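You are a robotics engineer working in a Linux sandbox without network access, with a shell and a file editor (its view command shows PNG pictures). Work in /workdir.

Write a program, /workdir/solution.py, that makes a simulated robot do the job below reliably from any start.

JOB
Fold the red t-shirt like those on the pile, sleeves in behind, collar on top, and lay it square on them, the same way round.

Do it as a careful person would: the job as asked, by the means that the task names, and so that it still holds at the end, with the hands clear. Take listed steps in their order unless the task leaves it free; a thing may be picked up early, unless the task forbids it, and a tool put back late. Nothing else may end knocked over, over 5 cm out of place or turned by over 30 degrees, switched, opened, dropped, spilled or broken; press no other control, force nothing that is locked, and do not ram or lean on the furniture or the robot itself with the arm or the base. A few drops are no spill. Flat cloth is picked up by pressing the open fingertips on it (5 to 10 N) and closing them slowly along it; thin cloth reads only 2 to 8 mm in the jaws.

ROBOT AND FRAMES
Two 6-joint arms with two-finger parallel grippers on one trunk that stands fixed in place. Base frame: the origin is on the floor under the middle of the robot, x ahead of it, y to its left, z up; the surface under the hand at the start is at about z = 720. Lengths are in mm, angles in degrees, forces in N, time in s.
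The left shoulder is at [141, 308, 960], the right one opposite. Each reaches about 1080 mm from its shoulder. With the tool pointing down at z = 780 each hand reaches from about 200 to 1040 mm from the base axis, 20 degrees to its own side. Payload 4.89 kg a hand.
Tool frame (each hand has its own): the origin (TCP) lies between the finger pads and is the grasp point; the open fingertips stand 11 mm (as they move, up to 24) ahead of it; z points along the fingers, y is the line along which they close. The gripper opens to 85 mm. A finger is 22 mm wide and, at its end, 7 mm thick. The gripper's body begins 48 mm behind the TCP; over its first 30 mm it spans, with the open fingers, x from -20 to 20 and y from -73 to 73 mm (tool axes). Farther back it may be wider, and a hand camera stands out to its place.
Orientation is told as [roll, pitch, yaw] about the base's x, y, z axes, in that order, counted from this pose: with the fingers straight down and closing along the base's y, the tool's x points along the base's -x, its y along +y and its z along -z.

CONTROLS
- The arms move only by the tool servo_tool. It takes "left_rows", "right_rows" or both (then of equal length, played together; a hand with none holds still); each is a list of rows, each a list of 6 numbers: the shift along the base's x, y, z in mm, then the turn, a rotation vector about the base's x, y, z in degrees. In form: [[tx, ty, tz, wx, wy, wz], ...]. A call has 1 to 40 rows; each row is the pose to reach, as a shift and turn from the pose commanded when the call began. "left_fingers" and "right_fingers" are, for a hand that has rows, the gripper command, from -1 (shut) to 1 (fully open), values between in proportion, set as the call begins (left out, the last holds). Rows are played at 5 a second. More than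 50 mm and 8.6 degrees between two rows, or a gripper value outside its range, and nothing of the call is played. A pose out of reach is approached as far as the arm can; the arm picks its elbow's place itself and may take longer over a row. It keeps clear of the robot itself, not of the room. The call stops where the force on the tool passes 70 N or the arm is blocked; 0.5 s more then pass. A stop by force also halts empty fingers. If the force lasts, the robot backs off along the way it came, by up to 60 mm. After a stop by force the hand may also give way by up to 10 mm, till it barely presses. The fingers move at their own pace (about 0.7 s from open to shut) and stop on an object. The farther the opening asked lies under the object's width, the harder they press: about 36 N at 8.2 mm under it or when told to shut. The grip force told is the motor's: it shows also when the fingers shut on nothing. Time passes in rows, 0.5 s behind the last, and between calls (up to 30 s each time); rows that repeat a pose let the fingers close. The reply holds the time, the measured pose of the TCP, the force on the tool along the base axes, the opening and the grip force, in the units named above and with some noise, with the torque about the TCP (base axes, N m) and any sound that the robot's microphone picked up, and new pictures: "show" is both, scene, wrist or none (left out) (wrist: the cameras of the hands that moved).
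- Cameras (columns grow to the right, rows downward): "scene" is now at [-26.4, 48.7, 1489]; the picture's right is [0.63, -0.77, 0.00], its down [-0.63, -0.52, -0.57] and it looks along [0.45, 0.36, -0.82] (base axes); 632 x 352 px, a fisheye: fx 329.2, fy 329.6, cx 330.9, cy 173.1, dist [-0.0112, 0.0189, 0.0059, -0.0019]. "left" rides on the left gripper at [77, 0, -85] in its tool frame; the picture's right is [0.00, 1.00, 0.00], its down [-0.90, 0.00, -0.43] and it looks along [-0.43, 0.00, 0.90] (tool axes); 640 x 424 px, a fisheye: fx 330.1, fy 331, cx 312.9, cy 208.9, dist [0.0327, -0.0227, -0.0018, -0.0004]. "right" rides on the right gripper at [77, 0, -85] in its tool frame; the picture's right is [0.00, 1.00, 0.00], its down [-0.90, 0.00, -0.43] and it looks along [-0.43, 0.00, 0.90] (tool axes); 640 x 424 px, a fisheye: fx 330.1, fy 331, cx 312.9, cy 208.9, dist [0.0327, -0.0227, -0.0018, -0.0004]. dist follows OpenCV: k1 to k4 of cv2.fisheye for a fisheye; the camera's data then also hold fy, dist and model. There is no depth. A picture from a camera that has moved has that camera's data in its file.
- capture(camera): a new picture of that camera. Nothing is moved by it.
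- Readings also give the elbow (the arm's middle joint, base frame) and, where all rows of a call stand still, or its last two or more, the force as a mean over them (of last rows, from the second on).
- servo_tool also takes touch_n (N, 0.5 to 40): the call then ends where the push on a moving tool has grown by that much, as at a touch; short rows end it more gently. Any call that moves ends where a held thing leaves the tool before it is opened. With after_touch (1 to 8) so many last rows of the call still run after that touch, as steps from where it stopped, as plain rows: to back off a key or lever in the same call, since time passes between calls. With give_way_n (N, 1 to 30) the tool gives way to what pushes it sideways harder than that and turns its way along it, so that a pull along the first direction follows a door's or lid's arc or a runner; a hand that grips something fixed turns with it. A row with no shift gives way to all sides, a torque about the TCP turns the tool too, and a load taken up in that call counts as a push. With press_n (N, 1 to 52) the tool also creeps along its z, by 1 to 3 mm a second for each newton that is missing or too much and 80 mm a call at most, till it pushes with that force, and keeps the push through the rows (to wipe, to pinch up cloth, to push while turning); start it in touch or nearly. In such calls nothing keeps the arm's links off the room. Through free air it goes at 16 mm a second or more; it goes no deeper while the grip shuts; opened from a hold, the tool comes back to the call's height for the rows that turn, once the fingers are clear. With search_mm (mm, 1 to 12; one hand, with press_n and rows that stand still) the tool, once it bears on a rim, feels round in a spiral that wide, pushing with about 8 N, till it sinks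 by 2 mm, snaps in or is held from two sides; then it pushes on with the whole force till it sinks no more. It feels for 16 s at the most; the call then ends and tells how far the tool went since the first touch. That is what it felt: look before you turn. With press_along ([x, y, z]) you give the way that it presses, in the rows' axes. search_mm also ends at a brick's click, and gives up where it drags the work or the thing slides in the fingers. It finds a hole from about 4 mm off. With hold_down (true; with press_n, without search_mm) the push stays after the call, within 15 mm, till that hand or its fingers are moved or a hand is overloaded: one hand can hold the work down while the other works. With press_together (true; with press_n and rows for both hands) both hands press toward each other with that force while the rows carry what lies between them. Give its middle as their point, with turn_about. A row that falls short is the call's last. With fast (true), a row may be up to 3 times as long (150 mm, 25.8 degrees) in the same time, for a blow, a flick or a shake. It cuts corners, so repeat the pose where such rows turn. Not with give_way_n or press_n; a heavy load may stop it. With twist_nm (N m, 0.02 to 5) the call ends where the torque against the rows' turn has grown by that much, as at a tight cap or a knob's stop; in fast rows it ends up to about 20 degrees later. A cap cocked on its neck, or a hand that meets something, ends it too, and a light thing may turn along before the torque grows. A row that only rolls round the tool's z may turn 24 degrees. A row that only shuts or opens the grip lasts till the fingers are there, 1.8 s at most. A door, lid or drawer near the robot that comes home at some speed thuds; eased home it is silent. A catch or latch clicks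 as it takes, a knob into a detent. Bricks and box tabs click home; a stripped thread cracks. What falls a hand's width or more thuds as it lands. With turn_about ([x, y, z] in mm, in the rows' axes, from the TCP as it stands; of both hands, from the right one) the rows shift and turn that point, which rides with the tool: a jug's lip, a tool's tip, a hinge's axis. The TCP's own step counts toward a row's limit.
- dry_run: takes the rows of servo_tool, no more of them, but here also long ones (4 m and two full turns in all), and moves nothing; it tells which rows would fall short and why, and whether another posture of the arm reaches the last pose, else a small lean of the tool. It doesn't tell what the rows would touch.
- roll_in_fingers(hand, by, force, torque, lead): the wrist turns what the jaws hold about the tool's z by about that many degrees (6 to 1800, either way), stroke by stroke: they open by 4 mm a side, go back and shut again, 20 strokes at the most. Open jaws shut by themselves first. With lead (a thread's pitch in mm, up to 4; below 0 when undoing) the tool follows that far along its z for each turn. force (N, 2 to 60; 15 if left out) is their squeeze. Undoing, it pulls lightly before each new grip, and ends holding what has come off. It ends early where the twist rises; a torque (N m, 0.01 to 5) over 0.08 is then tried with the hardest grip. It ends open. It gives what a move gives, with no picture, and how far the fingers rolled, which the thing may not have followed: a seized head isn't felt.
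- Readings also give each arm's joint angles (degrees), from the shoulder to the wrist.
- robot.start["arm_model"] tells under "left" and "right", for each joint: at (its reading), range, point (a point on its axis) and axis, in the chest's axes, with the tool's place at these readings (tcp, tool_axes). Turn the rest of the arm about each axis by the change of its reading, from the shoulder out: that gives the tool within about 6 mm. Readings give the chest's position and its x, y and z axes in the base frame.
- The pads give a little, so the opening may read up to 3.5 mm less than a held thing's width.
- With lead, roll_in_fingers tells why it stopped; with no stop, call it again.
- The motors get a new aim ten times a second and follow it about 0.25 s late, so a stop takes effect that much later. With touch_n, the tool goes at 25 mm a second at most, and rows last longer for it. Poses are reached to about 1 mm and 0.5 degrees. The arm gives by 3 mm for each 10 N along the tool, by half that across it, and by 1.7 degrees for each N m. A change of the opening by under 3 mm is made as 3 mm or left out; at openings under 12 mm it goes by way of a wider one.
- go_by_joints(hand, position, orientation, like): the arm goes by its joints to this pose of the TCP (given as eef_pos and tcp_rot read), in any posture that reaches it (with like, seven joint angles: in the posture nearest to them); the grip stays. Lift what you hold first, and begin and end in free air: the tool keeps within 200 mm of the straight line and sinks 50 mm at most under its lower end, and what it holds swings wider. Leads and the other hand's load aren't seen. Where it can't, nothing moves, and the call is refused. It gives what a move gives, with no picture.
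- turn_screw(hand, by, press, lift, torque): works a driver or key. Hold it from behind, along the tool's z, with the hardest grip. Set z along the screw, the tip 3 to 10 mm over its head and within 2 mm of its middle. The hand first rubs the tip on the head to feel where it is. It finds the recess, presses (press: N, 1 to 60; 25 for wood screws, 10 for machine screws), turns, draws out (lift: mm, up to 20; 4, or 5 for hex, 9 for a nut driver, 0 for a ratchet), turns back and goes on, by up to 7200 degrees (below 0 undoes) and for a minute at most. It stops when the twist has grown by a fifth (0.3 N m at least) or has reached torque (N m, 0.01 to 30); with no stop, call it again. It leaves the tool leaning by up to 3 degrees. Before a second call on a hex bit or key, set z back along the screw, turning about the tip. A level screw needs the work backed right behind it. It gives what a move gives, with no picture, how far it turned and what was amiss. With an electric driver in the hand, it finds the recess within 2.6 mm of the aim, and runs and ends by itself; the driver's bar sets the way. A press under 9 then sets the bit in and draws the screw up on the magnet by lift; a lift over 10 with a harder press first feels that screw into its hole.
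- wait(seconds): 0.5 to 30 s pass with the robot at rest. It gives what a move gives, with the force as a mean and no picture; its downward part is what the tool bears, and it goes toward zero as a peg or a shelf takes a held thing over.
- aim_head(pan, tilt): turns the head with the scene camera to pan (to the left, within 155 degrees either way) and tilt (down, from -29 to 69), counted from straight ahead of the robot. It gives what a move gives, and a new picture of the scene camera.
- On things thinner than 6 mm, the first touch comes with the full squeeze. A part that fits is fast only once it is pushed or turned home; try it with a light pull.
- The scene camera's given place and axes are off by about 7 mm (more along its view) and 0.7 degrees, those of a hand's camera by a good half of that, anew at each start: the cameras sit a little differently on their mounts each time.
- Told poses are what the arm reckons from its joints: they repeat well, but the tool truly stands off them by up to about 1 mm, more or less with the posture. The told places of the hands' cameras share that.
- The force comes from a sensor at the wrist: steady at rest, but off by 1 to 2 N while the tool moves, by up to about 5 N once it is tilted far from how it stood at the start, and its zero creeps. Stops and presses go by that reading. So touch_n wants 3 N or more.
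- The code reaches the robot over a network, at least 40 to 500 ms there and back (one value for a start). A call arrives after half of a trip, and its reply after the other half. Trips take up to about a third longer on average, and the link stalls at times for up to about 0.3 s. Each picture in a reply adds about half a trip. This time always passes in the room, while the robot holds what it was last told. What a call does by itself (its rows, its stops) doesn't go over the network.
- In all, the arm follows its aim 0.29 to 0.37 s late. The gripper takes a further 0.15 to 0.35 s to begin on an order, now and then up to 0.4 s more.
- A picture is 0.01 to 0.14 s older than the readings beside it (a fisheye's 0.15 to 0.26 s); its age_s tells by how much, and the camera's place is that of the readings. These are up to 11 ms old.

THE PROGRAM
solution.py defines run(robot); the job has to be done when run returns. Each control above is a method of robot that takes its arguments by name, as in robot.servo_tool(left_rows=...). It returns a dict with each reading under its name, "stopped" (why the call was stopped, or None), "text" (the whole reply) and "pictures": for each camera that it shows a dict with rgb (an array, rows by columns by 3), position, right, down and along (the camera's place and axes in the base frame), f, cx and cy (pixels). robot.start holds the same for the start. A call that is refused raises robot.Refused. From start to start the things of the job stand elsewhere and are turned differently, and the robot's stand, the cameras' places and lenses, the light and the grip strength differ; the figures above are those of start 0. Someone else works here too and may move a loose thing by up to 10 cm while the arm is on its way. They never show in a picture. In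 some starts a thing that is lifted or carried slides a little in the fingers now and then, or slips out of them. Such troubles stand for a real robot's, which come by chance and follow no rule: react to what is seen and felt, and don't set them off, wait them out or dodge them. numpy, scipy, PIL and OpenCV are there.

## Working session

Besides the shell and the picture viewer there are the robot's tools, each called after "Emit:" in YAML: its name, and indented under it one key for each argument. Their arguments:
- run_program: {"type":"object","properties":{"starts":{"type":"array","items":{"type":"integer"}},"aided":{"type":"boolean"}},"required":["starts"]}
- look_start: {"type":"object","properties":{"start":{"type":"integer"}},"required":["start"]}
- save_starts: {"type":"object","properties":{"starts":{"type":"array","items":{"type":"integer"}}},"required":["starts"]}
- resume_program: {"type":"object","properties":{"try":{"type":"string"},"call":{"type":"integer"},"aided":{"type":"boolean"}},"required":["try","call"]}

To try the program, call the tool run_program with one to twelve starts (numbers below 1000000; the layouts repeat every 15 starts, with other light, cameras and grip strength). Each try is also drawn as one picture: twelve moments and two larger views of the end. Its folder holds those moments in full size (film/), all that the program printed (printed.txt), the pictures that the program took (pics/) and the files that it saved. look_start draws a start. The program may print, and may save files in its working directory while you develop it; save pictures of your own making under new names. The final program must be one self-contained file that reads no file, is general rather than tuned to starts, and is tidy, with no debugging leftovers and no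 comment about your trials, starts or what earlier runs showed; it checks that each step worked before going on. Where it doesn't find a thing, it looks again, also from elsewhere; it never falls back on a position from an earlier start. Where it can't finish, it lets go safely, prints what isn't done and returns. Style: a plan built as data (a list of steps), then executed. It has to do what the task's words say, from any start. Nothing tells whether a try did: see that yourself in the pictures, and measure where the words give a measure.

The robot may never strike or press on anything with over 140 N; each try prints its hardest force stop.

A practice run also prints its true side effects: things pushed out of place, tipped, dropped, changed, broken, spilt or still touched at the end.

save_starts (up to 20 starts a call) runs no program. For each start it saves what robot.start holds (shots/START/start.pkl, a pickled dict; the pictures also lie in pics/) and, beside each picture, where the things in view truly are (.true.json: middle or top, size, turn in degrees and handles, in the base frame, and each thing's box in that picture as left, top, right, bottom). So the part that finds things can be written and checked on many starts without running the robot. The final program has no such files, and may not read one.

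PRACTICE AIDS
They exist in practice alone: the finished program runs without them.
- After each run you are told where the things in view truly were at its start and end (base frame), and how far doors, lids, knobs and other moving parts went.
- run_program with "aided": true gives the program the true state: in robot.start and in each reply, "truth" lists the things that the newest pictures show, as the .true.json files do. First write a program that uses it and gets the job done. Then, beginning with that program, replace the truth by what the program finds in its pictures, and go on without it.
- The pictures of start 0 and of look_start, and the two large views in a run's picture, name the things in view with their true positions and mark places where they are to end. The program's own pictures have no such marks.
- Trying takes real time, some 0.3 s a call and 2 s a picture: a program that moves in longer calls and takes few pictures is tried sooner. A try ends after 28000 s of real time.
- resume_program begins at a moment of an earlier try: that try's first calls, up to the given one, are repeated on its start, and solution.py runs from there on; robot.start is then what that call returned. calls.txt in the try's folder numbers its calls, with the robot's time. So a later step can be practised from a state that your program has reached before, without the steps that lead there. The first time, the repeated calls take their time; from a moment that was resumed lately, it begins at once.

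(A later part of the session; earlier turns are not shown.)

```bash
cd /workdir && cat src/50_eyes* src/60_handling*
```

```text
# ---------------------------------------------------------------- looking

class Shirt:
    """The red shirt as a view from above shows it."""

    def __init__(self, view):
        colours, self.view = view.colours, view
        red = largest_patch(colours.red)
        if red.sum() * view.cell ** 2 < 8000:
            raise Trouble("the red shirt is not in sight")
        pale = (colours.saturation < 0.24) | (abs(colours.hue - 45) < 20)
        printed = pale & hull_of(red) & (colours.value > 0.9 * np.median(colours.value[red]))
        printed = ndimage.binary_opening(printed, iterations=2)
        self.mask = ndimage.binary_fill_holes(largest_patch(red | ndimage.binary_dilation(printed)))
        self.points, self.outline = view.points(self.mask), view.outline(self.mask)
        self.area = len(self.points) * view.cell ** 2
        self.print_area = (printed & self.mask).sum() * view.cell ** 2
        self.middle = (self.points.min(0) + self.points.max(0)) / 2

    def depth(self, places):
        """How far inside the outline these places lie; below zero outside it."""
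        inside, outside = (ndimage.distance_transform_edt(mask) for mask in (self.mask, ~self.mask))
        return self.view.sample(inside - outside, places) * self.view.cell

    def inside(self, tip, by=18.0):
        """A place just inside a tip of the outline, and the way that the tip points."""
        out = unit(tip - self.points[norm(self.points - tip) < 45].mean(0))
        return tip - by * out, out

    def bulk(self, tip):
        """Which share of the ground round a tip is covered: little where a thin corner sticks out."""
        return np.sum(norm(self.points - tip) < 55) * self.view.cell ** 2 / (np.pi * 55 ** 2)

    def tips(self):
        """The corners of the outline. First come thin ones with a straight flank, as a sleeve or the hem has."""
        outline = self.outline
        return outline.ring[sorted(outline.corners, key=lambda i: self.bulk(outline.ring[i]) - 0.0015 * outline.straight_from(i))]


class Eyes:
    """Takes pictures with the hands' cameras and finds things in them."""

    def __init__(self, hands):
        self.hands, self.room = hands, hands.room
        start = hands.reading["pictures"]
        self.mount = {hand: (start[hand]["position"] - hands.at[hand][:3]) @ tool_axes(hands.at[hand])
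                      for hand in HANDS}
        self.first_pictures = [Picture(start[name], hands.at.get(name)) for name in (*HANDS, "scene")]
        self.error = {hand: np.zeros(2) for hand in HANDS}
        self.asides = itertools.cycle((0.0, -20.0, 20.0))

    def picture(self, hand):
        at = self.hands.at[hand]
        picture = Picture(self.hands.robot.capture(camera=hand)["pictures"][hand], at)
        picture.origin[:2] -= self.error[hand] @ [heading(at[3]), heading(at[3] + 90)]
        return picture

    def pose_with_camera_at(self, hand, xy, z, yaw, lean=(0.0, 0.0)):
        p = pose(xy, z, yaw, lean)
        p[:2] -= (tool_axes(p) @ self.mount[hand])[:2]
        return p

    def within_reach(self, hand, xy, reach=560.0):
        base = self.hands.arms[hand].base[:2]
        return base + unit(xy - base) * np.clip(norm(xy - base), 300, reach)

    def look_pose(self, hand, target, forward, aside=0.0, z=LOOK_Z):
        """A pose that has the target in the middle of the part of the picture that the fingers leave free."""
        height = z + 85 - TABLE
        camera = self.within_reach(hand, target - 0.2 * height * forward + aside * left_of(forward),
                                   560 + 0.8 * (LOOK_Z - z))
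        slant = unit(target - camera) * np.degrees(np.arctan2(norm(target - camera), height))
        p = self.pose_with_camera_at(hand, camera, z, bearing(forward), slant - 17 * forward)
        return self.hands.arms[hand].leaning_to_reach(p)

    def look(self, target):
        """A picture of a place from either hand; the one from more nearly above comes first."""
        forward = unit(target)
        options = [{hand: self.look_pose(hand, target, forward, apart * self.hands.arms[hand].side) for hand in HANDS}
                   for apart in (120, 160, 210, 280, 360)]
        goals = max(options, key=lambda option: min(self.room.for_hands(option), 5))
        self.hands.travel(goals, grips=dict.fromkeys(HANDS, OPEN))
        return sorted(map(self.picture, HANDS), key=lambda picture: norm(picture.origin[:2] - target))

    def look_closely(self, target):
        """One picture from nearer by, with the other hand out of the way."""
        hand = min(HANDS, key=lambda hand: norm(self.hands.arms[hand].base[:2] - target))
        forward = unit(target - self.hands.arms[hand].base[:2])
        self.hands.travel({hand: self.look_pose(hand, target, forward, z=1130.0)}, grips=dict.fromkeys(HANDS, OPEN))
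        return self.picture(hand)

    def look_round(self):
        """Pictures of the whole work surface, from elsewhere than the last time."""
        pictures, aside = [], next(self.asides)
        for back, turn in ((0, 0), (35, 0), (0, -45)):
            goals = {hand: self.room.rest_pose(hand, aside) for hand in HANDS}
            for hand, goal in goals.items():
                goal[2:] += [-2 * back, turn * self.hands.arms[hand].side, *(-back * heading(goal[3]))]
            self.hands.travel(goals, grips=dict.fromkeys(HANDS, OPEN))
            pictures += map(self.picture, HANDS)
        return pictures

    def spot_shirt(self, pictures):
        """Roughly where the shirt is: the largest red patch on or against the mat. With none, where to search."""
        view = TopView(pictures, self.room.middle, 900, TABLE, 4.0)
        near_mat = ndimage.distance_transform_edt(~largest_patch(view.colours.mat, 2)) * view.cell < 150
        points = view.points(largest_patch(view.colours.red & near_mat))
        return points.mean(0) if len(points) * view.cell ** 2 > 3000 else self.room.middle

    def shirt(self, near, z=TABLE + 4):
        """The whole shirt from above. Looks again if it isn't where expected or is cut off."""
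        for _ in range(4):
            pictures = self.look(near)
            try:
                shirt = Shirt(TopView(pictures, near, 480, z, 2.0))
            except Trouble:
                near = self.spot_shirt(pictures + self.look_round())
                continue
            if norm(shirt.middle - near) > 90:
                near = shirt.middle
                continue
            cut = shirt.view.cut_off(shirt.mask)
            if len(cut):
                shirt = Shirt(TopView(pictures + self.look((cut.mean(0) + near) / 2), shirt.middle, 480, z, 2.0))
            return shirt
        raise Trouble("the red shirt is not in sight")

    def has_moved(self, shirt, hand):
        """Whether the shirt under a hand no longer lies as it was seen."""
        view = TopView([self.picture(hand)], self.hands.at[hand][:2], 130, shirt.view.z, 3.0)
        depth = shirt.depth(view.grid)
        changed = view.colours.mat & (depth > 20) | view.colours.red & (depth < -50) & (self.room.mat.distance(view.grid) < 0)
        return changed.sum() * view.cell ** 2 > 1500

    def mat(self, pictures):
        """The rectangle that most pictures show as mat."""
        votes = 0
        for picture in pictures:
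            view = TopView([picture], self.room.middle, 1000, TABLE, 4.0)
            counts = view.seen & (norm(view.grid - picture.origin[:2]) < 850) & (view.grid[..., 0] > PLATE_FRONT - 20)
            votes = votes + counts * np.where(view.colours.mat, 1.0, -0.7)
        patch = largest_patch(votes > 0, 4)
        if patch.sum() * view.cell ** 2 < 3e5:
            raise Trouble("the mat is not in sight")
        return Rectangle.fitted(view.outline(patch).ring)

    def top_of_pile(self, pictures, near, half, z, cell):
        """The view, and the patch of it that the uppermost folded shirt fills."""
        view = TopView(pictures, near, half, z, cell)
        dyed = view.colours.dyed & (self.room.mat.distance(view.grid) < 15)
        patch = largest_patch(dyed, int(16 / cell))
        if patch.sum() * cell ** 2 < 8000:
            raise Trouble("the pile is not in sight")
        alike = abs(wrap(view.colours.hue - np.median(view.colours.hue[patch]))) < 30
        return view, ndimage.binary_fill_holes(largest_patch(dyed & alike, 2))

    def spot_pile(self, pictures):
        view, patch = self.top_of_pile(pictures, self.room.middle, 800, TABLE + 35, 4.0)
        return view.points(patch).mean(0)

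    def pile(self, near):
        """The uppermost folded shirt, with its collar to the front and with its rounded edges, which lie in shade."""
        for _ in range(4):
            picture = self.look_closely(near)
            try:
                view, patch = self.top_of_pile([picture], near, 320, self.room.pile_top - 6, 1.5)
            except Trouble:
                near = self.spot_pile(self.look_round())
                continue
            ring = view.outline(patch).ring
            if not len(view.cut_off(patch)) and norm(ring.mean(0) - near) < 60:
                shape = folded_shape(ring)
                return Rectangle(shape.origin, shape.forward, *(shape.size + 12))
            near = ring.mean(0)
        raise Trouble("the pile is not wholly in sight")

    def calibrate(self, hand, landmark):
        """Find by how much a camera misplaces things: turned about itself, it has to see the shirt stay put."""
        camera = self.within_reach(hand, landmark - 170 * unit(landmark - self.hands.arms[hand].base[:2]), 580)
        yaws = bearing(landmark - camera) + np.array([-45.0, 45.0])
        found = []
        for yaw in yaws:
            self.hands.travel({hand: self.pose_with_camera_at(hand, camera, LOOK_Z, yaw)})
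            view = TopView([self.picture(hand)], landmark, 300, TABLE, 1.5)
            found.append(view.points(largest_patch(view.colours.red)))
        if min(map(len, found)) > 1000 and abs(len(found[0]) / len(found[1]) - 1) < 0.04:
            turns = [np.array([heading(yaw), heading(yaw + 90)]).T for yaw in yaws]
            error = np.linalg.solve(turns[0] - turns[1], found[0].mean(0) - found[1].mean(0))
            if norm(error) < 16:
                self.error[hand] += error


# ---------------------------------------------------------------- handling cloth

def fold_track(line, height, back, drag, resting):
    """The fingertips' track for a fold on the mat: up till the flap hangs free, then down over the flap.

    `line` stands on the fold and faces the part that is to end on top. The fold comes to lie `drag` behind it.
    """
    rise, fall = np.linspace(0, 1, 4), np.linspace(0, 1, 7)
    return pose(line.at(np.r_[back * rise, back - (back + drag) * fall]),
                TABLE + np.r_[height * rise, height + (resting - height) * fall],
                bearing(line.forward) + 90, np.outer(np.r_[0 * rise, fall], line.forward))


def stack_track(line, back, hang, goal, top, descent, turn):
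    """The fingertips' track from a line on the mat onto a pile. `descent` has places along it and heights over it."""
    rise, cross, yaw = np.linspace(0, 1, 4), np.r_[np.linspace(0, 1, 6)[1:], 1, 1], bearing(line.forward) + 90
    lifted, over = line.at(back), goal.at(descent[0][0])
    along, height = resampled(np.array(descent), 35.0).T
    return np.vstack([pose(line.at(back * rise), TABLE + (hang + 28) * rise, yaw),
                      pose(lifted + np.outer(cross, over - lifted), top + hang + 20, yaw + turn * cross),
                      pose(goal.at(along), top + height, yaw + turn,
                           np.outer(np.clip(1 - (height - height[-1]) / (height[0] - height[-1]), 0, 1), goal.forward))])


class Handling:
    """Pinches cloth up, drapes it and lets go of it."""

    def __init__(self, hands, eyes):
        self.hands, self.eyes, self.room, self.arms = hands, eyes, hands.room, hands.arms
        self.taken = {}

    def either_way(self, hand, path):
        """A path as it is for the two ways round that a hand can hold the same thing."""
        azimuth = self.arms[hand].azimuth(path[0, :2])
        nearer = azimuth + wrap(path[0, 3] - azimuth, 180)
        return [path + [0, 0, 0, yaw - path[0, 3], 0, 0] for yaw in (nearer, nearer - np.copysign(180, nearer - azimuth))]

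    def shares(self, *paths):
        """Every way to give each path to a hand, as (merit, room, paths by hand); the best comes first."""
        options = []
        for hands in itertools.permutations(HANDS, len(paths)):
            for ways in itertools.product(*map(self.either_way, hands, paths)):
                given, awkward = {}, 0.0
                for hand, way in zip(hands, ways):
                    arm = self.arms[hand]
                    given[hand] = arm.leaning_to_reach(way)
                    extra_lean = norm(given[hand][:, 4:] - way[:, 4:])
                    awkward += (0.03 * abs(way[0, 3] - arm.azimuth(way[0, :2])) + 0.002 * norm(way[0, :2] - arm.base[:2])
                                + 1.5 * extra_lean[0] + 0.2 * extra_lean.max())
                room = self.room.for_hands(given).min()
                options.append((min(room, 35) + 2 * min(room - 8, 0) - awkward, room, given))
        return sorted(options, key=lambda option: -option[0])

    def hover(self, poses, opening):
        """Bring the open fingers over these poses."""
        if any(abs(self.room.pile.distance(p[:2])) < opening / 2 + 8 for p in poses.values()):
            raise NoRoom("the fingers would straddle the pile's edge")
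        self.hands.travel({hand: raised(p, self.room.floor(p[:2]) + fingertip_reach(opening) + 70) for hand, p in poses.items()},
                          grips=dict.fromkeys(poses, opening))

    def pinch(self, poses, shirt, opening):
        """From above these poses, press the open fingertips on the cloth and shut them."""
        hands, lowest = self.hands, TABLE + fingertip_reach(opening)
        if any(self.eyes.has_moved(shirt, hand) for hand in poses):
            raise Missed("the shirt has been moved")
        hands.move({hand: [raised(p, hands.at[hand][2] - 46)] for hand, p in poses.items()})
        for hand, p in poses.items():
            hands.move({hand: [raised(p, lowest - 4)]}, speed=25, touch_n=6)
        self.taken = {hand: raised(hands.at[hand], max(hands.at[hand][2], lowest + 3)) for hand in poses}
        if not hands.move({hand: [p] for hand, p in self.taken.items()}, grips=dict.fromkeys(poses, 0.0)):
            hands.grip(dict.fromkeys(poses, 0.0))
        if min(map(hands.opening, poses)) < 1.0:
            raise Missed("the fingers shut on nothing")

    def carry(self, paths, speed, **options):
        if not self.hands.move(paths, speed, **options) or min(map(self.hands.opening, paths)) < 0.5:
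            raise Trouble("a move with the shirt was stopped, or the shirt slipped")

    def let_go(self, direction, opening):
        """Open the fingers and brush them out over the edge that they held, which flattens it."""
        paths = {}
        for hand in self.taken:
            at = self.hands.at[hand]
            out = at + np.r_[40 * direction, 0, 0, 0, 0]
            paths[hand] = [at] * 4 + [*self.arms[hand].leaning_to_reach([out, raised(out, out[2] + 90)])]
        self.taken = {}
        if not self.hands.move(paths, speed=160, grips=dict.fromkeys(paths, opening)):
            self.put_down()

    def put_down(self):
        """After a mishap: lower what the hands hold to where they took it, let go and rise."""
        hands = self.hands
        if any(norm(hands.at[hand][:3] - p[:3]) > 20 for hand, p in self.taken.items()):
            hands.move({hand: [raised(hands.at[hand], max(hands.at[hand][2], HOVER_Z)), raised(p, HOVER_Z + 50), raised(p, p[2] + 40)]
                        for hand, p in self.taken.items()}, speed=160)
        self.taken = {}
        for hand in HANDS:
            at = hands.at[hand]
            hands.move({hand: [at] * 5 + [raised(at, max(at[2], HOVER_Z + 50))]}, speed=160, grips={hand: 50.0})

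    def lay_out(self, shirt, grip, yaw):
        """Lift the shirt by one place and draw it out on the mat. Gives a frame there that faces along it."""
        room = self.room
        end, angle = room.places()
        way = heading(angle)
        cloth = np.min([room.for_cloth(end - back * way) - wide
                        for back, wide in ((0, 60), (150, 120), (300, 140), (450, 120), (580, 50))], 0)
        end, angle, way, cloth = (part[cloth > min(cloth.max() - 30, -10)] for part in (end, angle, way, cloth))
        best = None
        for hand, arm in self.arms.items():
            last = pose(end, TABLE + 32, arm.azimuth(end) + wrap(angle - arm.azimuth(end), 180))
            high, tail = arm.leaning_to_reach(pose(end - 540 * way, TABLE + 540, last[:, 3])), end - 450 * way
            rooms = np.min([cloth, room.for_hands({hand: last}), room.for_hands({hand: high}) + 30,
                            room.for_hands({other(hand): pose(tail, TABLE + 24, self.arms[other(hand)].azimuth(tail))})], 0)
            for (first,) in self.either_way(hand, pose([grip], TABLE + 24, yaw)):
                first = arm.leaning_to_reach(first)
                score = (np.minimum(rooms, 40) + 2 * min(room.for_hands({hand: first}) - 10, 0) - 0.02 * norm(high[:, :2] - grip)
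                         - 0.03 * abs(last[:, 3] - first[3]) - 0.1 * norm(high[:, 4:]) - 2 * norm(first[4:]))
                i = np.argmax(score)
                if best is None or score[i] > best[0]:
                    best = score[i], hand, first, high[i], last[i], way[i]
        _, hand, first, high, last, way = best
        if room.for_hands({hand: first}) < -10:
            raise NoRoom("no hand gets at this place")
        self.hover({hand: first}, 45)
        self.pinch({hand: first}, shirt, 45)
        low = last + np.r_[-70 * way, 18, 0, 0, 0]
        down = self.arms[hand].leaning_to_reach(high + np.outer(np.linspace(0, 1, 5)[1:], low - high))
        up = self.hands.swing(hand, raised(self.hands.at[hand], 900), high, 0)
        self.carry({hand: np.vstack([up, high, high, down, last])}, 240)
        self.let_go(way, 45)
        return Frame(last[:2], -way)

    def spread(self, shirt, grips, span, drop, flip=None, wanted=None):
        """Lift the shirt by two places, pull it taut between them and draw it out on the mat.

        `span` is about how far apart they will be and `drop` how far the shirt hangs. `flip` says whether it is
        to be turned over, and `wanted` rates frames on the held edge that face along it. Gives the frame chosen.
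        """
        options = [(merit, Pair(self.arms, {hand: path[0] for hand, path in given.items()}))
                   for merit, room, given in self.shares(*[pose([xy], TABLE + 24, yaw) for xy, yaw in grips]) if room > -3][:4]
        if not options:
            raise NoRoom("the hands don't get at both places")
        landings = [(merit, pair, *self.landing(pair, shirt, span, drop, flip, wanted)) for merit, pair in options]
        _, pair, _, frame, angle = max(landings, key=lambda landing: landing[0] / 2 + landing[2])
        hands, run, top = self.hands, drop + 70, TABLE + drop + 60
        self.hover(pair.first, 40)
        self.pinch(pair.first, shirt, 40)
        self.carry(pair.lifted(frame.at(run), top, angle, np.linspace(0, 1, 5)), 240)
        pull = heading(angle) * max(span + 60 - pair.gap, 30) / 2
        hands.move({hand: [hands.at[hand] + np.r_[arm.side * pull, 0, 0, 0, 0]] for hand, arm in self.arms.items()},
                   speed=50, touch_n=3.5)
        width = norm(tips_of(hands.at["left"]) - tips_of(hands.at["right"])) - 16
        self.carry(pair.at(frame.at(np.r_[np.linspace(run, 60, 5), 0]), np.r_[np.linspace(top, TABLE + 50, 5), TABLE + 30], angle, width), 220)
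        self.let_go(-frame.forward, 45)
        return frame

    def landing(self, pair, shirt, span, drop, flip, wanted):
        """Where best to draw out the shirt that this pair of hands holds: a score, the frame and the hands' line."""
        room, run, top = self.room, drop + 70, TABLE + drop + 60
        lying = np.sign(dot(shirt.points.mean(0) - pair.middle, heading(pair.angle - 90)))
        senses = (1, -1) if flip is None else (lying if flip else -lying,)
        end, angle = room.places()
        end, angle = end[abs(angle - 90) < 100], angle[abs(angle - 90) < 100]
        frame = Frame(np.tile(end, (len(senses), 1)), np.vstack([-sense * heading(angle - 90) for sense in senses]))
        cloth = np.min([room.for_cloth(frame.at(back, wide * side)) for side in (-1, 0, 1) for back, wide
                        in ((-35, span / 2), (drop / 3, 200), (drop * 0.7, 250), (drop, 200), (run, 130))], 0)
        keep = cloth > min(cloth.max() - 30, 0)
        frame, angle, cloth = Frame(frame.origin[keep], frame.forward[keep]), np.tile(angle, len(senses))[keep], cloth[keep]
        low, high = pair.at(frame.at(-40), TABLE + 24, angle, span), pair.at(frame.at(run), top, angle, span)
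        clear = np.min([room.for_hands(low), room.for_hands(high) + 5,
                        *(room.for_hands(pair.lifted(frame.at(run), top, angle, share)) + 5 for share in (0.5, 1.0))], 0)
        score = (np.minimum(np.minimum(cloth, clear + 20), 40) + 2 * np.minimum(clear - 10, 0) + (wanted(frame) if wanted else 0)
                 - 0.03 * abs(angle - 90) - 0.02 * abs(angle - pair.angle) - 0.01 * norm(frame.at(run) - pair.middle))
        for hand in HANDS:
            lean = norm(high[hand][:, 4:])
            score -= 0.1 * lean + 0.4 * np.maximum(lean - 25, 0) + 2 * norm(low[hand][:, 4:])
        i = np.argmax(score)
        return score[i], Frame(frame.origin[i], frame.forward[i]), angle[i]

    def follow(self, shirt, track, offsets, opening, tilt=28.0):
        """Pinch up a ridge at these offsets along it, take it along a track and let go of it.

        The track's lean is a share of `tilt`. Where the hands need room they tilt less, or lean apart.
        """
        leaving = -unit(track[-1, 4:])
        track = np.vstack([track, track[-1] + np.r_[40 * leaving, 0, 0, 0, 0]])
        along, lifted = heading(track[:, 3]), np.arange(len(track))[:, None] > 0
        options = []
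        for share, parted in itertools.product((1.0, 0.5, 0.0), (0, 8, 16) if len(offsets) > 1 else (0,)):
            paths = [with_tips_at(track[:, :2] + offset * along, track[:, 2], track[:, 3],
                                  share * tilt * track[:, 4:] - parted * np.sign(offset) * along * lifted) for offset in offsets]
            merit, room, given = self.shares(*paths)[0]
            options.append((merit + 12 * share - parted, room, given))
        for _, room, given in sorted(options, key=lambda option: -option[0])[:4]:
            if room > -25:
                first = {hand: path[0] for hand, path in given.items()}
                self.hover(first, opening)
                if self.hands.can_follow(given):
                    self.pinch(first, shirt, opening)
                    self.carry({hand: path[1:-1] for hand, path in given.items()}, 135, spin=35)
                    return self.let_go(leaving, 30)
        raise NoRoom("the hands have no room for this fold")

    def feel_height(self, xy, above):
        """The height at which shut fingertips meet something as they come down on a place."""
        (hand, (p,)), = self.shares(with_tips_at([xy], above, bearing(xy)))[0][2].items()
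        self.hands.travel({hand: p}, grips={hand: 0.0})
        touched = not self.hands.move({hand: [p - [0, 0, above - TABLE - 10, 0, 0, 0]]}, speed=25, touch_n=3.5)
        height = tips_of(self.hands.at[hand])[2]
        self.hands.move({hand: [p]})
        if not touched:
            raise Trouble("the pile is not where it was seen")
        return height - 1

    def stretch(self, xy, z, yaw):
        """Press the fingertips on the cloth and part them, which pulls a pleat between them flat."""
        hands = self.hands
        (hand, (p,)), = self.shares(with_tips_at([xy], z + 50, yaw))[0][2].items()
        hands.travel({hand: p}, grips={hand: 45.0})
        hands.move({hand: [p - [0, 0, 55, 0, 0, 0]]}, speed=25, touch_n=4)
        for opening in np.linspace(45, OPEN, 5):
            hands.play({hand: np.array([hands.at[hand]] * 3)}, grips={hand: opening}, press_n=9)
        hands.move({hand: [p]}, speed=120)


class Pair:
    """Two hands that hold the cloth and move as one."""

    def __init__(self, arms, first):
        self.arms, self.first = arms, first
        between = first["left"][:2] - first["right"][:2]
        self.middle, self.gap, self.angle = first["right"][:2] + between / 2, norm(between), 90 + wrap(bearing(between) - 90)

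    def at(self, middle, z, angle, width):
        return {hand: arm.leaning_to_reach(pose(middle + arm.side * width / 2 * heading(angle), z, self.first[hand][3] + angle - self.angle))
                for hand, arm in self.arms.items()}

    def lifted(self, middle, z, angle, share):
        """The poses at some share of the way from where the cloth was taken up to this place."""
        return self.at(self.middle + (middle - self.middle) * np.asarray(share)[..., None], np.interp(share, (0, 0.7), (HOVER_Z, z)),
                       self.angle + (angle - self.angle) * share, self.gap - 10)
```

```bash
cd /workdir && cat src/70_job*
```

```text
# ---------------------------------------------------------------- the job

class Job:
    """The steps of the job. Each ends with a look at the shirt, and raises Trouble if it didn't work."""

    MOVES = 22           # at most this many moves go into spreading the shirt out
    SIZE_SLACK = 25.0    # how far a neat shirt's size and edges may be off the pile's
    STICKING_OUT = 15.0

    def __init__(self, robot):
        self.hands = Hands(robot)
        self.room, self.eyes = self.hands.room, Eyes(self.hands)
        self.handling, self.pattern = Handling(self.hands, self.eyes), Pattern()
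        self.shirt = None    # as last seen
        self.frame = None    # from the middle of its hem to its collar, once it lies flat
        self.laid = None     # on the part that was last held, facing the rest
        self.moves = []
        self.chance = np.random.default_rng(0)

    def look(self, near=None, z=TABLE + 5):
        self.shirt = self.eyes.shirt(self.shirt.middle if near is None else near, z)

    def look_again(self):
        """After a mishap: see where the shirt is now, and keep its frame with it."""
        before = self.shirt
        if before is not None:
            self.look(z=before.view.z)
        if self.frame is not None:
            self.frame = Frame(self.frame.origin + self.shirt.middle - before.middle, self.frame.forward)

    # Finding things

    def survey(self):
        hands, eyes, room = self.hands, self.eyes, self.room
        room.middle = eyes.spot_shirt(eyes.first_pictures)
        hands.move({hand: [hands.arms[hand].leaning_to_reach(raised(hands.at[hand], 1150))] for hand in HANDS})
        pictures = eyes.look_round()
        room.set_mat(eyes.mat(pictures))
        near, pile = eyes.spot_shirt(pictures), eyes.spot_pile(pictures)
        room.pile_top = self.handling.feel_height(pile, TABLE + 120)
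        for hand in HANDS:
            eyes.calibrate(hand, near)
        room.pile = eyes.pile(pile)
        self.look(near)

    # Spreading the shirt out

    def spread_out(self):
        """Handle the shirt till it lies flat and face up, where and how it can be folded."""
        self.moves.append(None)
        while (choice := self.next_move()) is not None:
            if sum(move is not None for move in self.moves) >= self.MOVES:
                raise Trouble("the shirt does not come to lie flat")
            self.moves.append(choice[0])
            try:
                self.laid = choice[0](*choice[1:])
            except Trouble:
                self.moves.append(None)
                self.handling.put_down()
                self.look()
            else:
                self.look(self.laid.at(200))

    def next_move(self):
        """The move that gets most out of how the shirt lies, with its arguments; None if it is ready to be folded."""
        shirt, outline, moves = self.shirt, self.shirt.outline, self.moves
        if shirt.depth(self.room.pile.origin[None])[0] > 0:
            return (self.take_off_pile,)
        body, hem_score = self.pattern.find_hem(outline)
        self.frame = self.flat_frame(body) if hem_score > 0.7 else None
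        face_up, hem_holds = shirt.print_area > 1000, moves[-4:].count(self.hold_by_hem)
        if self.frame is not None and face_up and moves[-1] == self.hold_by_hem:
            if hem_holds > 2 or self.handiness(self.frame) > -20:
                return None
        if moves[-4:].count(None) < 2:
            if self.frame is not None and not face_up:
                return self.hold_by_sleeves, self.frame, True
            if (self.frame is not None or hem_score > 0.8) and hem_holds < 3:
                return self.hold_by_hem, body
            top, sleeve_score, side = self.pattern.find_sleeve(outline)
            sleeve, opposite = (top.at(*Pattern.TIP * (1, s)) for s in (side, -side))
            missing = norm(outline.nearest_corner(opposite) - opposite)
            shows = sleeve_score > 0.85 and missing < 130 or sleeve_score > 0.7 and missing < 60 and hem_score < 0.6
            if shows and moves[-3:].count(self.hold_by_sleeves) < 2:
                return self.hold_by_sleeves, top, not face_up
            if moves[-1] == self.draw_out:
                head = outline.farthest(-self.laid.forward)
                tail = outline.ring[np.argmax(norm(outline.ring - head))]
                if norm(tail - head) > 440:
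                    return self.hold_by_ends, head, tail
                if moves[-3:].count(self.draw_out) < 3:
                    return self.draw_out, tail
            elif sleeve_score > 0.76:
                return self.draw_out, outline.nearest_corner(sleeve)
            elif moves[-1] == self.hold_by_ends and moves.count(self.hold_by_ends) % 3:
                return self.draw_out, outline.farthest(self.laid.forward)
        tips = shirt.tips()[:3 if self.draw_out in moves else 1]
        return self.draw_out, tips[self.chance.integers(len(tips))]

    def neck(self, frame):
        """The middle of the neck near where this frame has it, or None if the outline doesn't show it there."""
        outline, chosen = self.shirt.outline, self.pattern.chosen
        frame = self.pattern.refit(outline, frame, chosen(("neck", "shoulder")))
        return frame.at(*Pattern.NAPE) if self.pattern.agreement(outline, frame, chosen(("neck",))) > 0.7 else None

    def flat_frame(self, body):
        """The frame from hem to collar, or None if the shirt doesn't lie flat between them."""
        nape = self.neck(body)
        if nape is None or (abs(body.local(nape) - Pattern.NAPE) > (22, 25)).any() or self.shirt.area < 118000:
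            return None
        return Frame(body.origin, unit(nape - body.origin))

    def off_course(self, forward):
        """By how much the collar points away from the way that is best for the move onto the pile."""
        return abs(wrap(bearing(forward) - np.clip(bearing(self.room.pile.forward), -20, 20)))

    def handiness(self, frame):
        """Rates a flat shirt's frame, from 0 down: by the room that the hands have for each fold, and by its way round."""
        rooms = []
        for ends in [((15, 150 * side), (384, 150 * side)) for side in (1, -1)] + [((207, 100), (207, -100))]:
            places = [frame.at(*end) for end in ends]
            options = []
            for hands in (HANDS, HANDS[::-1]):
                poses = {}
                for hand, xy, facing in zip(hands, places, places[::-1]):
                    azimuth = self.hands.arms[hand].azimuth(xy)
                    poses[hand] = pose(xy, TABLE + 24, azimuth + wrap(bearing(facing - xy) - azimuth, 360 if ends[0][0] == ends[1][0] else 180))
                options.append(self.room.for_hands(poses))
            rooms.append(np.max(options, 0))
        return 0.5 * np.minimum(np.min(rooms, 0) - 30, 0) - 0.5 * np.maximum(self.off_course(frame.forward) - 15, 0)

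    def draw_out(self, tip):
        grip, out = self.shirt.inside(tip, 20)
        return self.handling.lay_out(self.shirt, grip, bearing(out))

    def take_off_pile(self):
        pile = self.room.pile
        places = pile.at(*np.array([(60, 40), (60, -40), (0, 0)]).T)
        laid = self.handling.lay_out(self.shirt, places[np.argmax(self.shirt.depth(places) > 0)], bearing(pile.forward))
        self.room.pile = self.eyes.pile(pile.origin)
        return laid

    def hold_by_ends(self, *tips):
        """The ends of a shirt drawn out long are a sleeve and the opposite corner of the hem. This bares the other sleeve."""
        grips = [(grip, bearing(out)) for grip, out in map(self.shirt.inside, tips)]
        return self.handling.spread(self.shirt, grips, 470, 380)

    def hold_by_sleeves(self, frame, flip):
        """This lays the body flat and bares both corners of the hem."""
        tips = [self.shirt.outline.nearest_corner(frame.at(*Pattern.TIP * (1, side))) for side in (1, -1)]
        grips = [(grip, bearing(out) + 90) for grip, out in map(self.shirt.inside, tips)]
        return self.handling.spread(self.shirt, grips, 440, 380, flip,
                                    lambda laid: -0.2 * np.maximum(self.off_course(-laid.forward) - 45, 0))

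    def hold_by_hem(self, frame):
        """This lays the shoulders and the collar flat as well."""
        grips = []
        for side in (1, -1):
            out = unit(frame.at(-1, side) - frame.origin)
            grips.append((self.shirt.outline.nearest(frame.at(0, side * Pattern.HEM[1]) + 25 * out) - 18 * out, bearing(out)))
        return self.handling.spread(self.shirt, grips, 290, 440, False, self.handiness)

    # Folding

    def fold_side(self, side, drag):
        """Fold one side with its sleeve in behind."""
        frame, half = self.frame, self.room.pile.size[1] / 2 - 2
        length = frame.local(self.shirt.outline.ring)[:, 0].max()
        low, high = frame.at(15, side * (half + 5)), frame.at(length - 44, side * (half + 8))
        line = Frame((low + high) / 2, -side * left_of(unit(high - low)))
        self.handling.follow(self.shirt, fold_track(line, 160, 152, drag, 12), np.array([0.5, -0.5]) * norm(high - low), 40)
        self.look()

        outline = self.shirt.outline
        edge, sticking_out = outline.edge(frame, -line.forward, ((25, -400), (length - 70, 400)))
        frame = Frame(edge.at(-half), -side * left_of(edge.forward))
        hem, _ = outline.edge(frame, -frame.forward, ((-300, -half), (-100, half)))
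        self.frame = Frame(frame.at(frame.local(hem.origin)[0]), frame.forward)
        nape = self.neck(self.frame)
        if sticking_out > self.STICKING_OUT or nape is None or abs(self.frame.local(nape)[1]) > 22:
            raise Trouble("the side is not folded straight")

    def folded(self, forward):
        """The rectangle round the folded shirt, with this way to the front."""
        ring = self.shirt.outline.ring
        shape = Rectangle.fitted(ring).facing(forward).reaching(ring)
        if shape.distance(ring).max() > self.STICKING_OUT:
            raise Trouble("something sticks out of the folded shirt")
        return shape

    def stack(self):
        """Fold the lower half in behind and lay the shirt on the pile: with both hands if they get there."""
        room = self.room
        room.pile = self.eyes.pile(room.pile.origin)
        strip = self.folded(self.frame.forward)
        if abs(strip.size[1] - room.pile.size[1]) > self.SIZE_SLACK:
            raise Trouble("the shirt is not as wide as the pile")
        offsets = np.array([1, -1]) * max(strip.size[1] / 2 - 24, 64)
        try:
            self.fold_onto_pile(strip, offsets)
        except NoRoom:
            self.turn_onto_pile(strip, offsets)
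        self.look(room.pile.origin, room.pile_top + 14)

    def fold_onto_pile(self, strip, offsets):
        """Lift the shirt along its cross fold and drape it on the pile as it hangs."""
        pile, top = self.room.pile, self.room.pile_top
        upper, rim = pile.size[0] - 5, pile.size[0] / 2
        line, hang = Frame(strip.at(strip.size[0] / 2 - upper), strip.forward), upper - 25
        track = stack_track(line, 190, hang, pile, top, [(rim + 40, hang + 10), (24 - rim, 22)],
                            wrap(bearing(pile.forward) - bearing(strip.forward)))
        self.handling.follow(self.shirt, track, offsets, 56)

    def turn_onto_pile(self, strip, offsets):
        """Finish the fold on the mat, face down, then turn the shirt over onto the pile with one hand and smooth it."""
        handling, pile, top = self.handling, self.room.pile, self.room.pile_top
        line, rim = Frame(strip.at(strip.size[0] / 2 - pile.size[0] - 9), -strip.forward), pile.size[0] / 2
        handling.follow(self.shirt, fold_track(line, 232, 100, 160, 22), offsets, 56, tilt=0)
        self.look(line.at(-80), TABLE + 16)
        packet = self.folded(line.forward)
        line, hang = Frame(packet.at(22 - packet.size[0] / 2), packet.forward), packet.size[0] - 44
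        descent = [(rim + 70, hang - 30), (rim - 10, hang - 30), (41 - rim, 22)]
        track = stack_track(line, 150, hang, pile, top, descent, wrap(bearing(pile.forward) - bearing(packet.forward) + 180))
        handling.follow(self.shirt, track, [0.0], 60)
        self.look(pile.origin, top + 14)
        handling.stretch(pile.at(rim - 50), top, bearing(pile.forward))

    def inspect(self):
        pile, shirt = self.room.pile, self.shirt
        packet = self.folded(pile.forward)
        edges = abs(pile.local(packet.corners()) - pile.local(pile.corners()))
        if max(abs(packet.size - pile.size).max(), edges.max()) > self.SIZE_SLACK:
            raise Trouble("the shirt does not lie square on the pile")
        if shirt.print_area < 1000:
            raise Trouble("the front of the shirt is not on top")


# ---------------------------------------------------------------- the plan

Step = collections.namedtuple("Step", "name action arguments again_from")
ATTEMPTS = 5


def plan(job):
    """The steps in their order. A step that fails names the one from which the work is taken up again."""
    return [
        Step("find the mat, the pile and the shirt", job.survey, (), 0),
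        Step("spread the shirt out, face up", job.spread_out, (), 1),
        Step("fold its left side in behind", job.fold_side, (1, 25), 1),
        Step("fold its right side in behind", job.fold_side, (-1, 0), 1),
        Step("fold it in half and lay it on the pile", job.stack, (), 1),
        Step("see that it lies neatly", job.inspect, (), 1),
    ]


def carry_out(job, steps, index=0):
    """Do the steps. Gives those that are not done."""
    failures, upset = 0, False
    while index < len(steps) and failures < ATTEMPTS:
        step = steps[index]
        try:
            if upset:
                job.look_again()
            step.action(*step.arguments)
            index, upset = index + 1, False
        except (Trouble, job.hands.robot.Refused) as trouble:
            print(f"Could not {step.name}: {trouble}.")
            job.handling.put_down()
            index = index if isinstance(trouble, Missed) else step.again_from
            failures, upset = failures + 1, True
    return steps[index:]


def run(robot):
    job = Job(robot)
    left = carry_out(job, plan(job))
    print("Not done: " + "; ".join(step.name for step in left) + "." if left else "The folded shirt lies on the pile.")
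```

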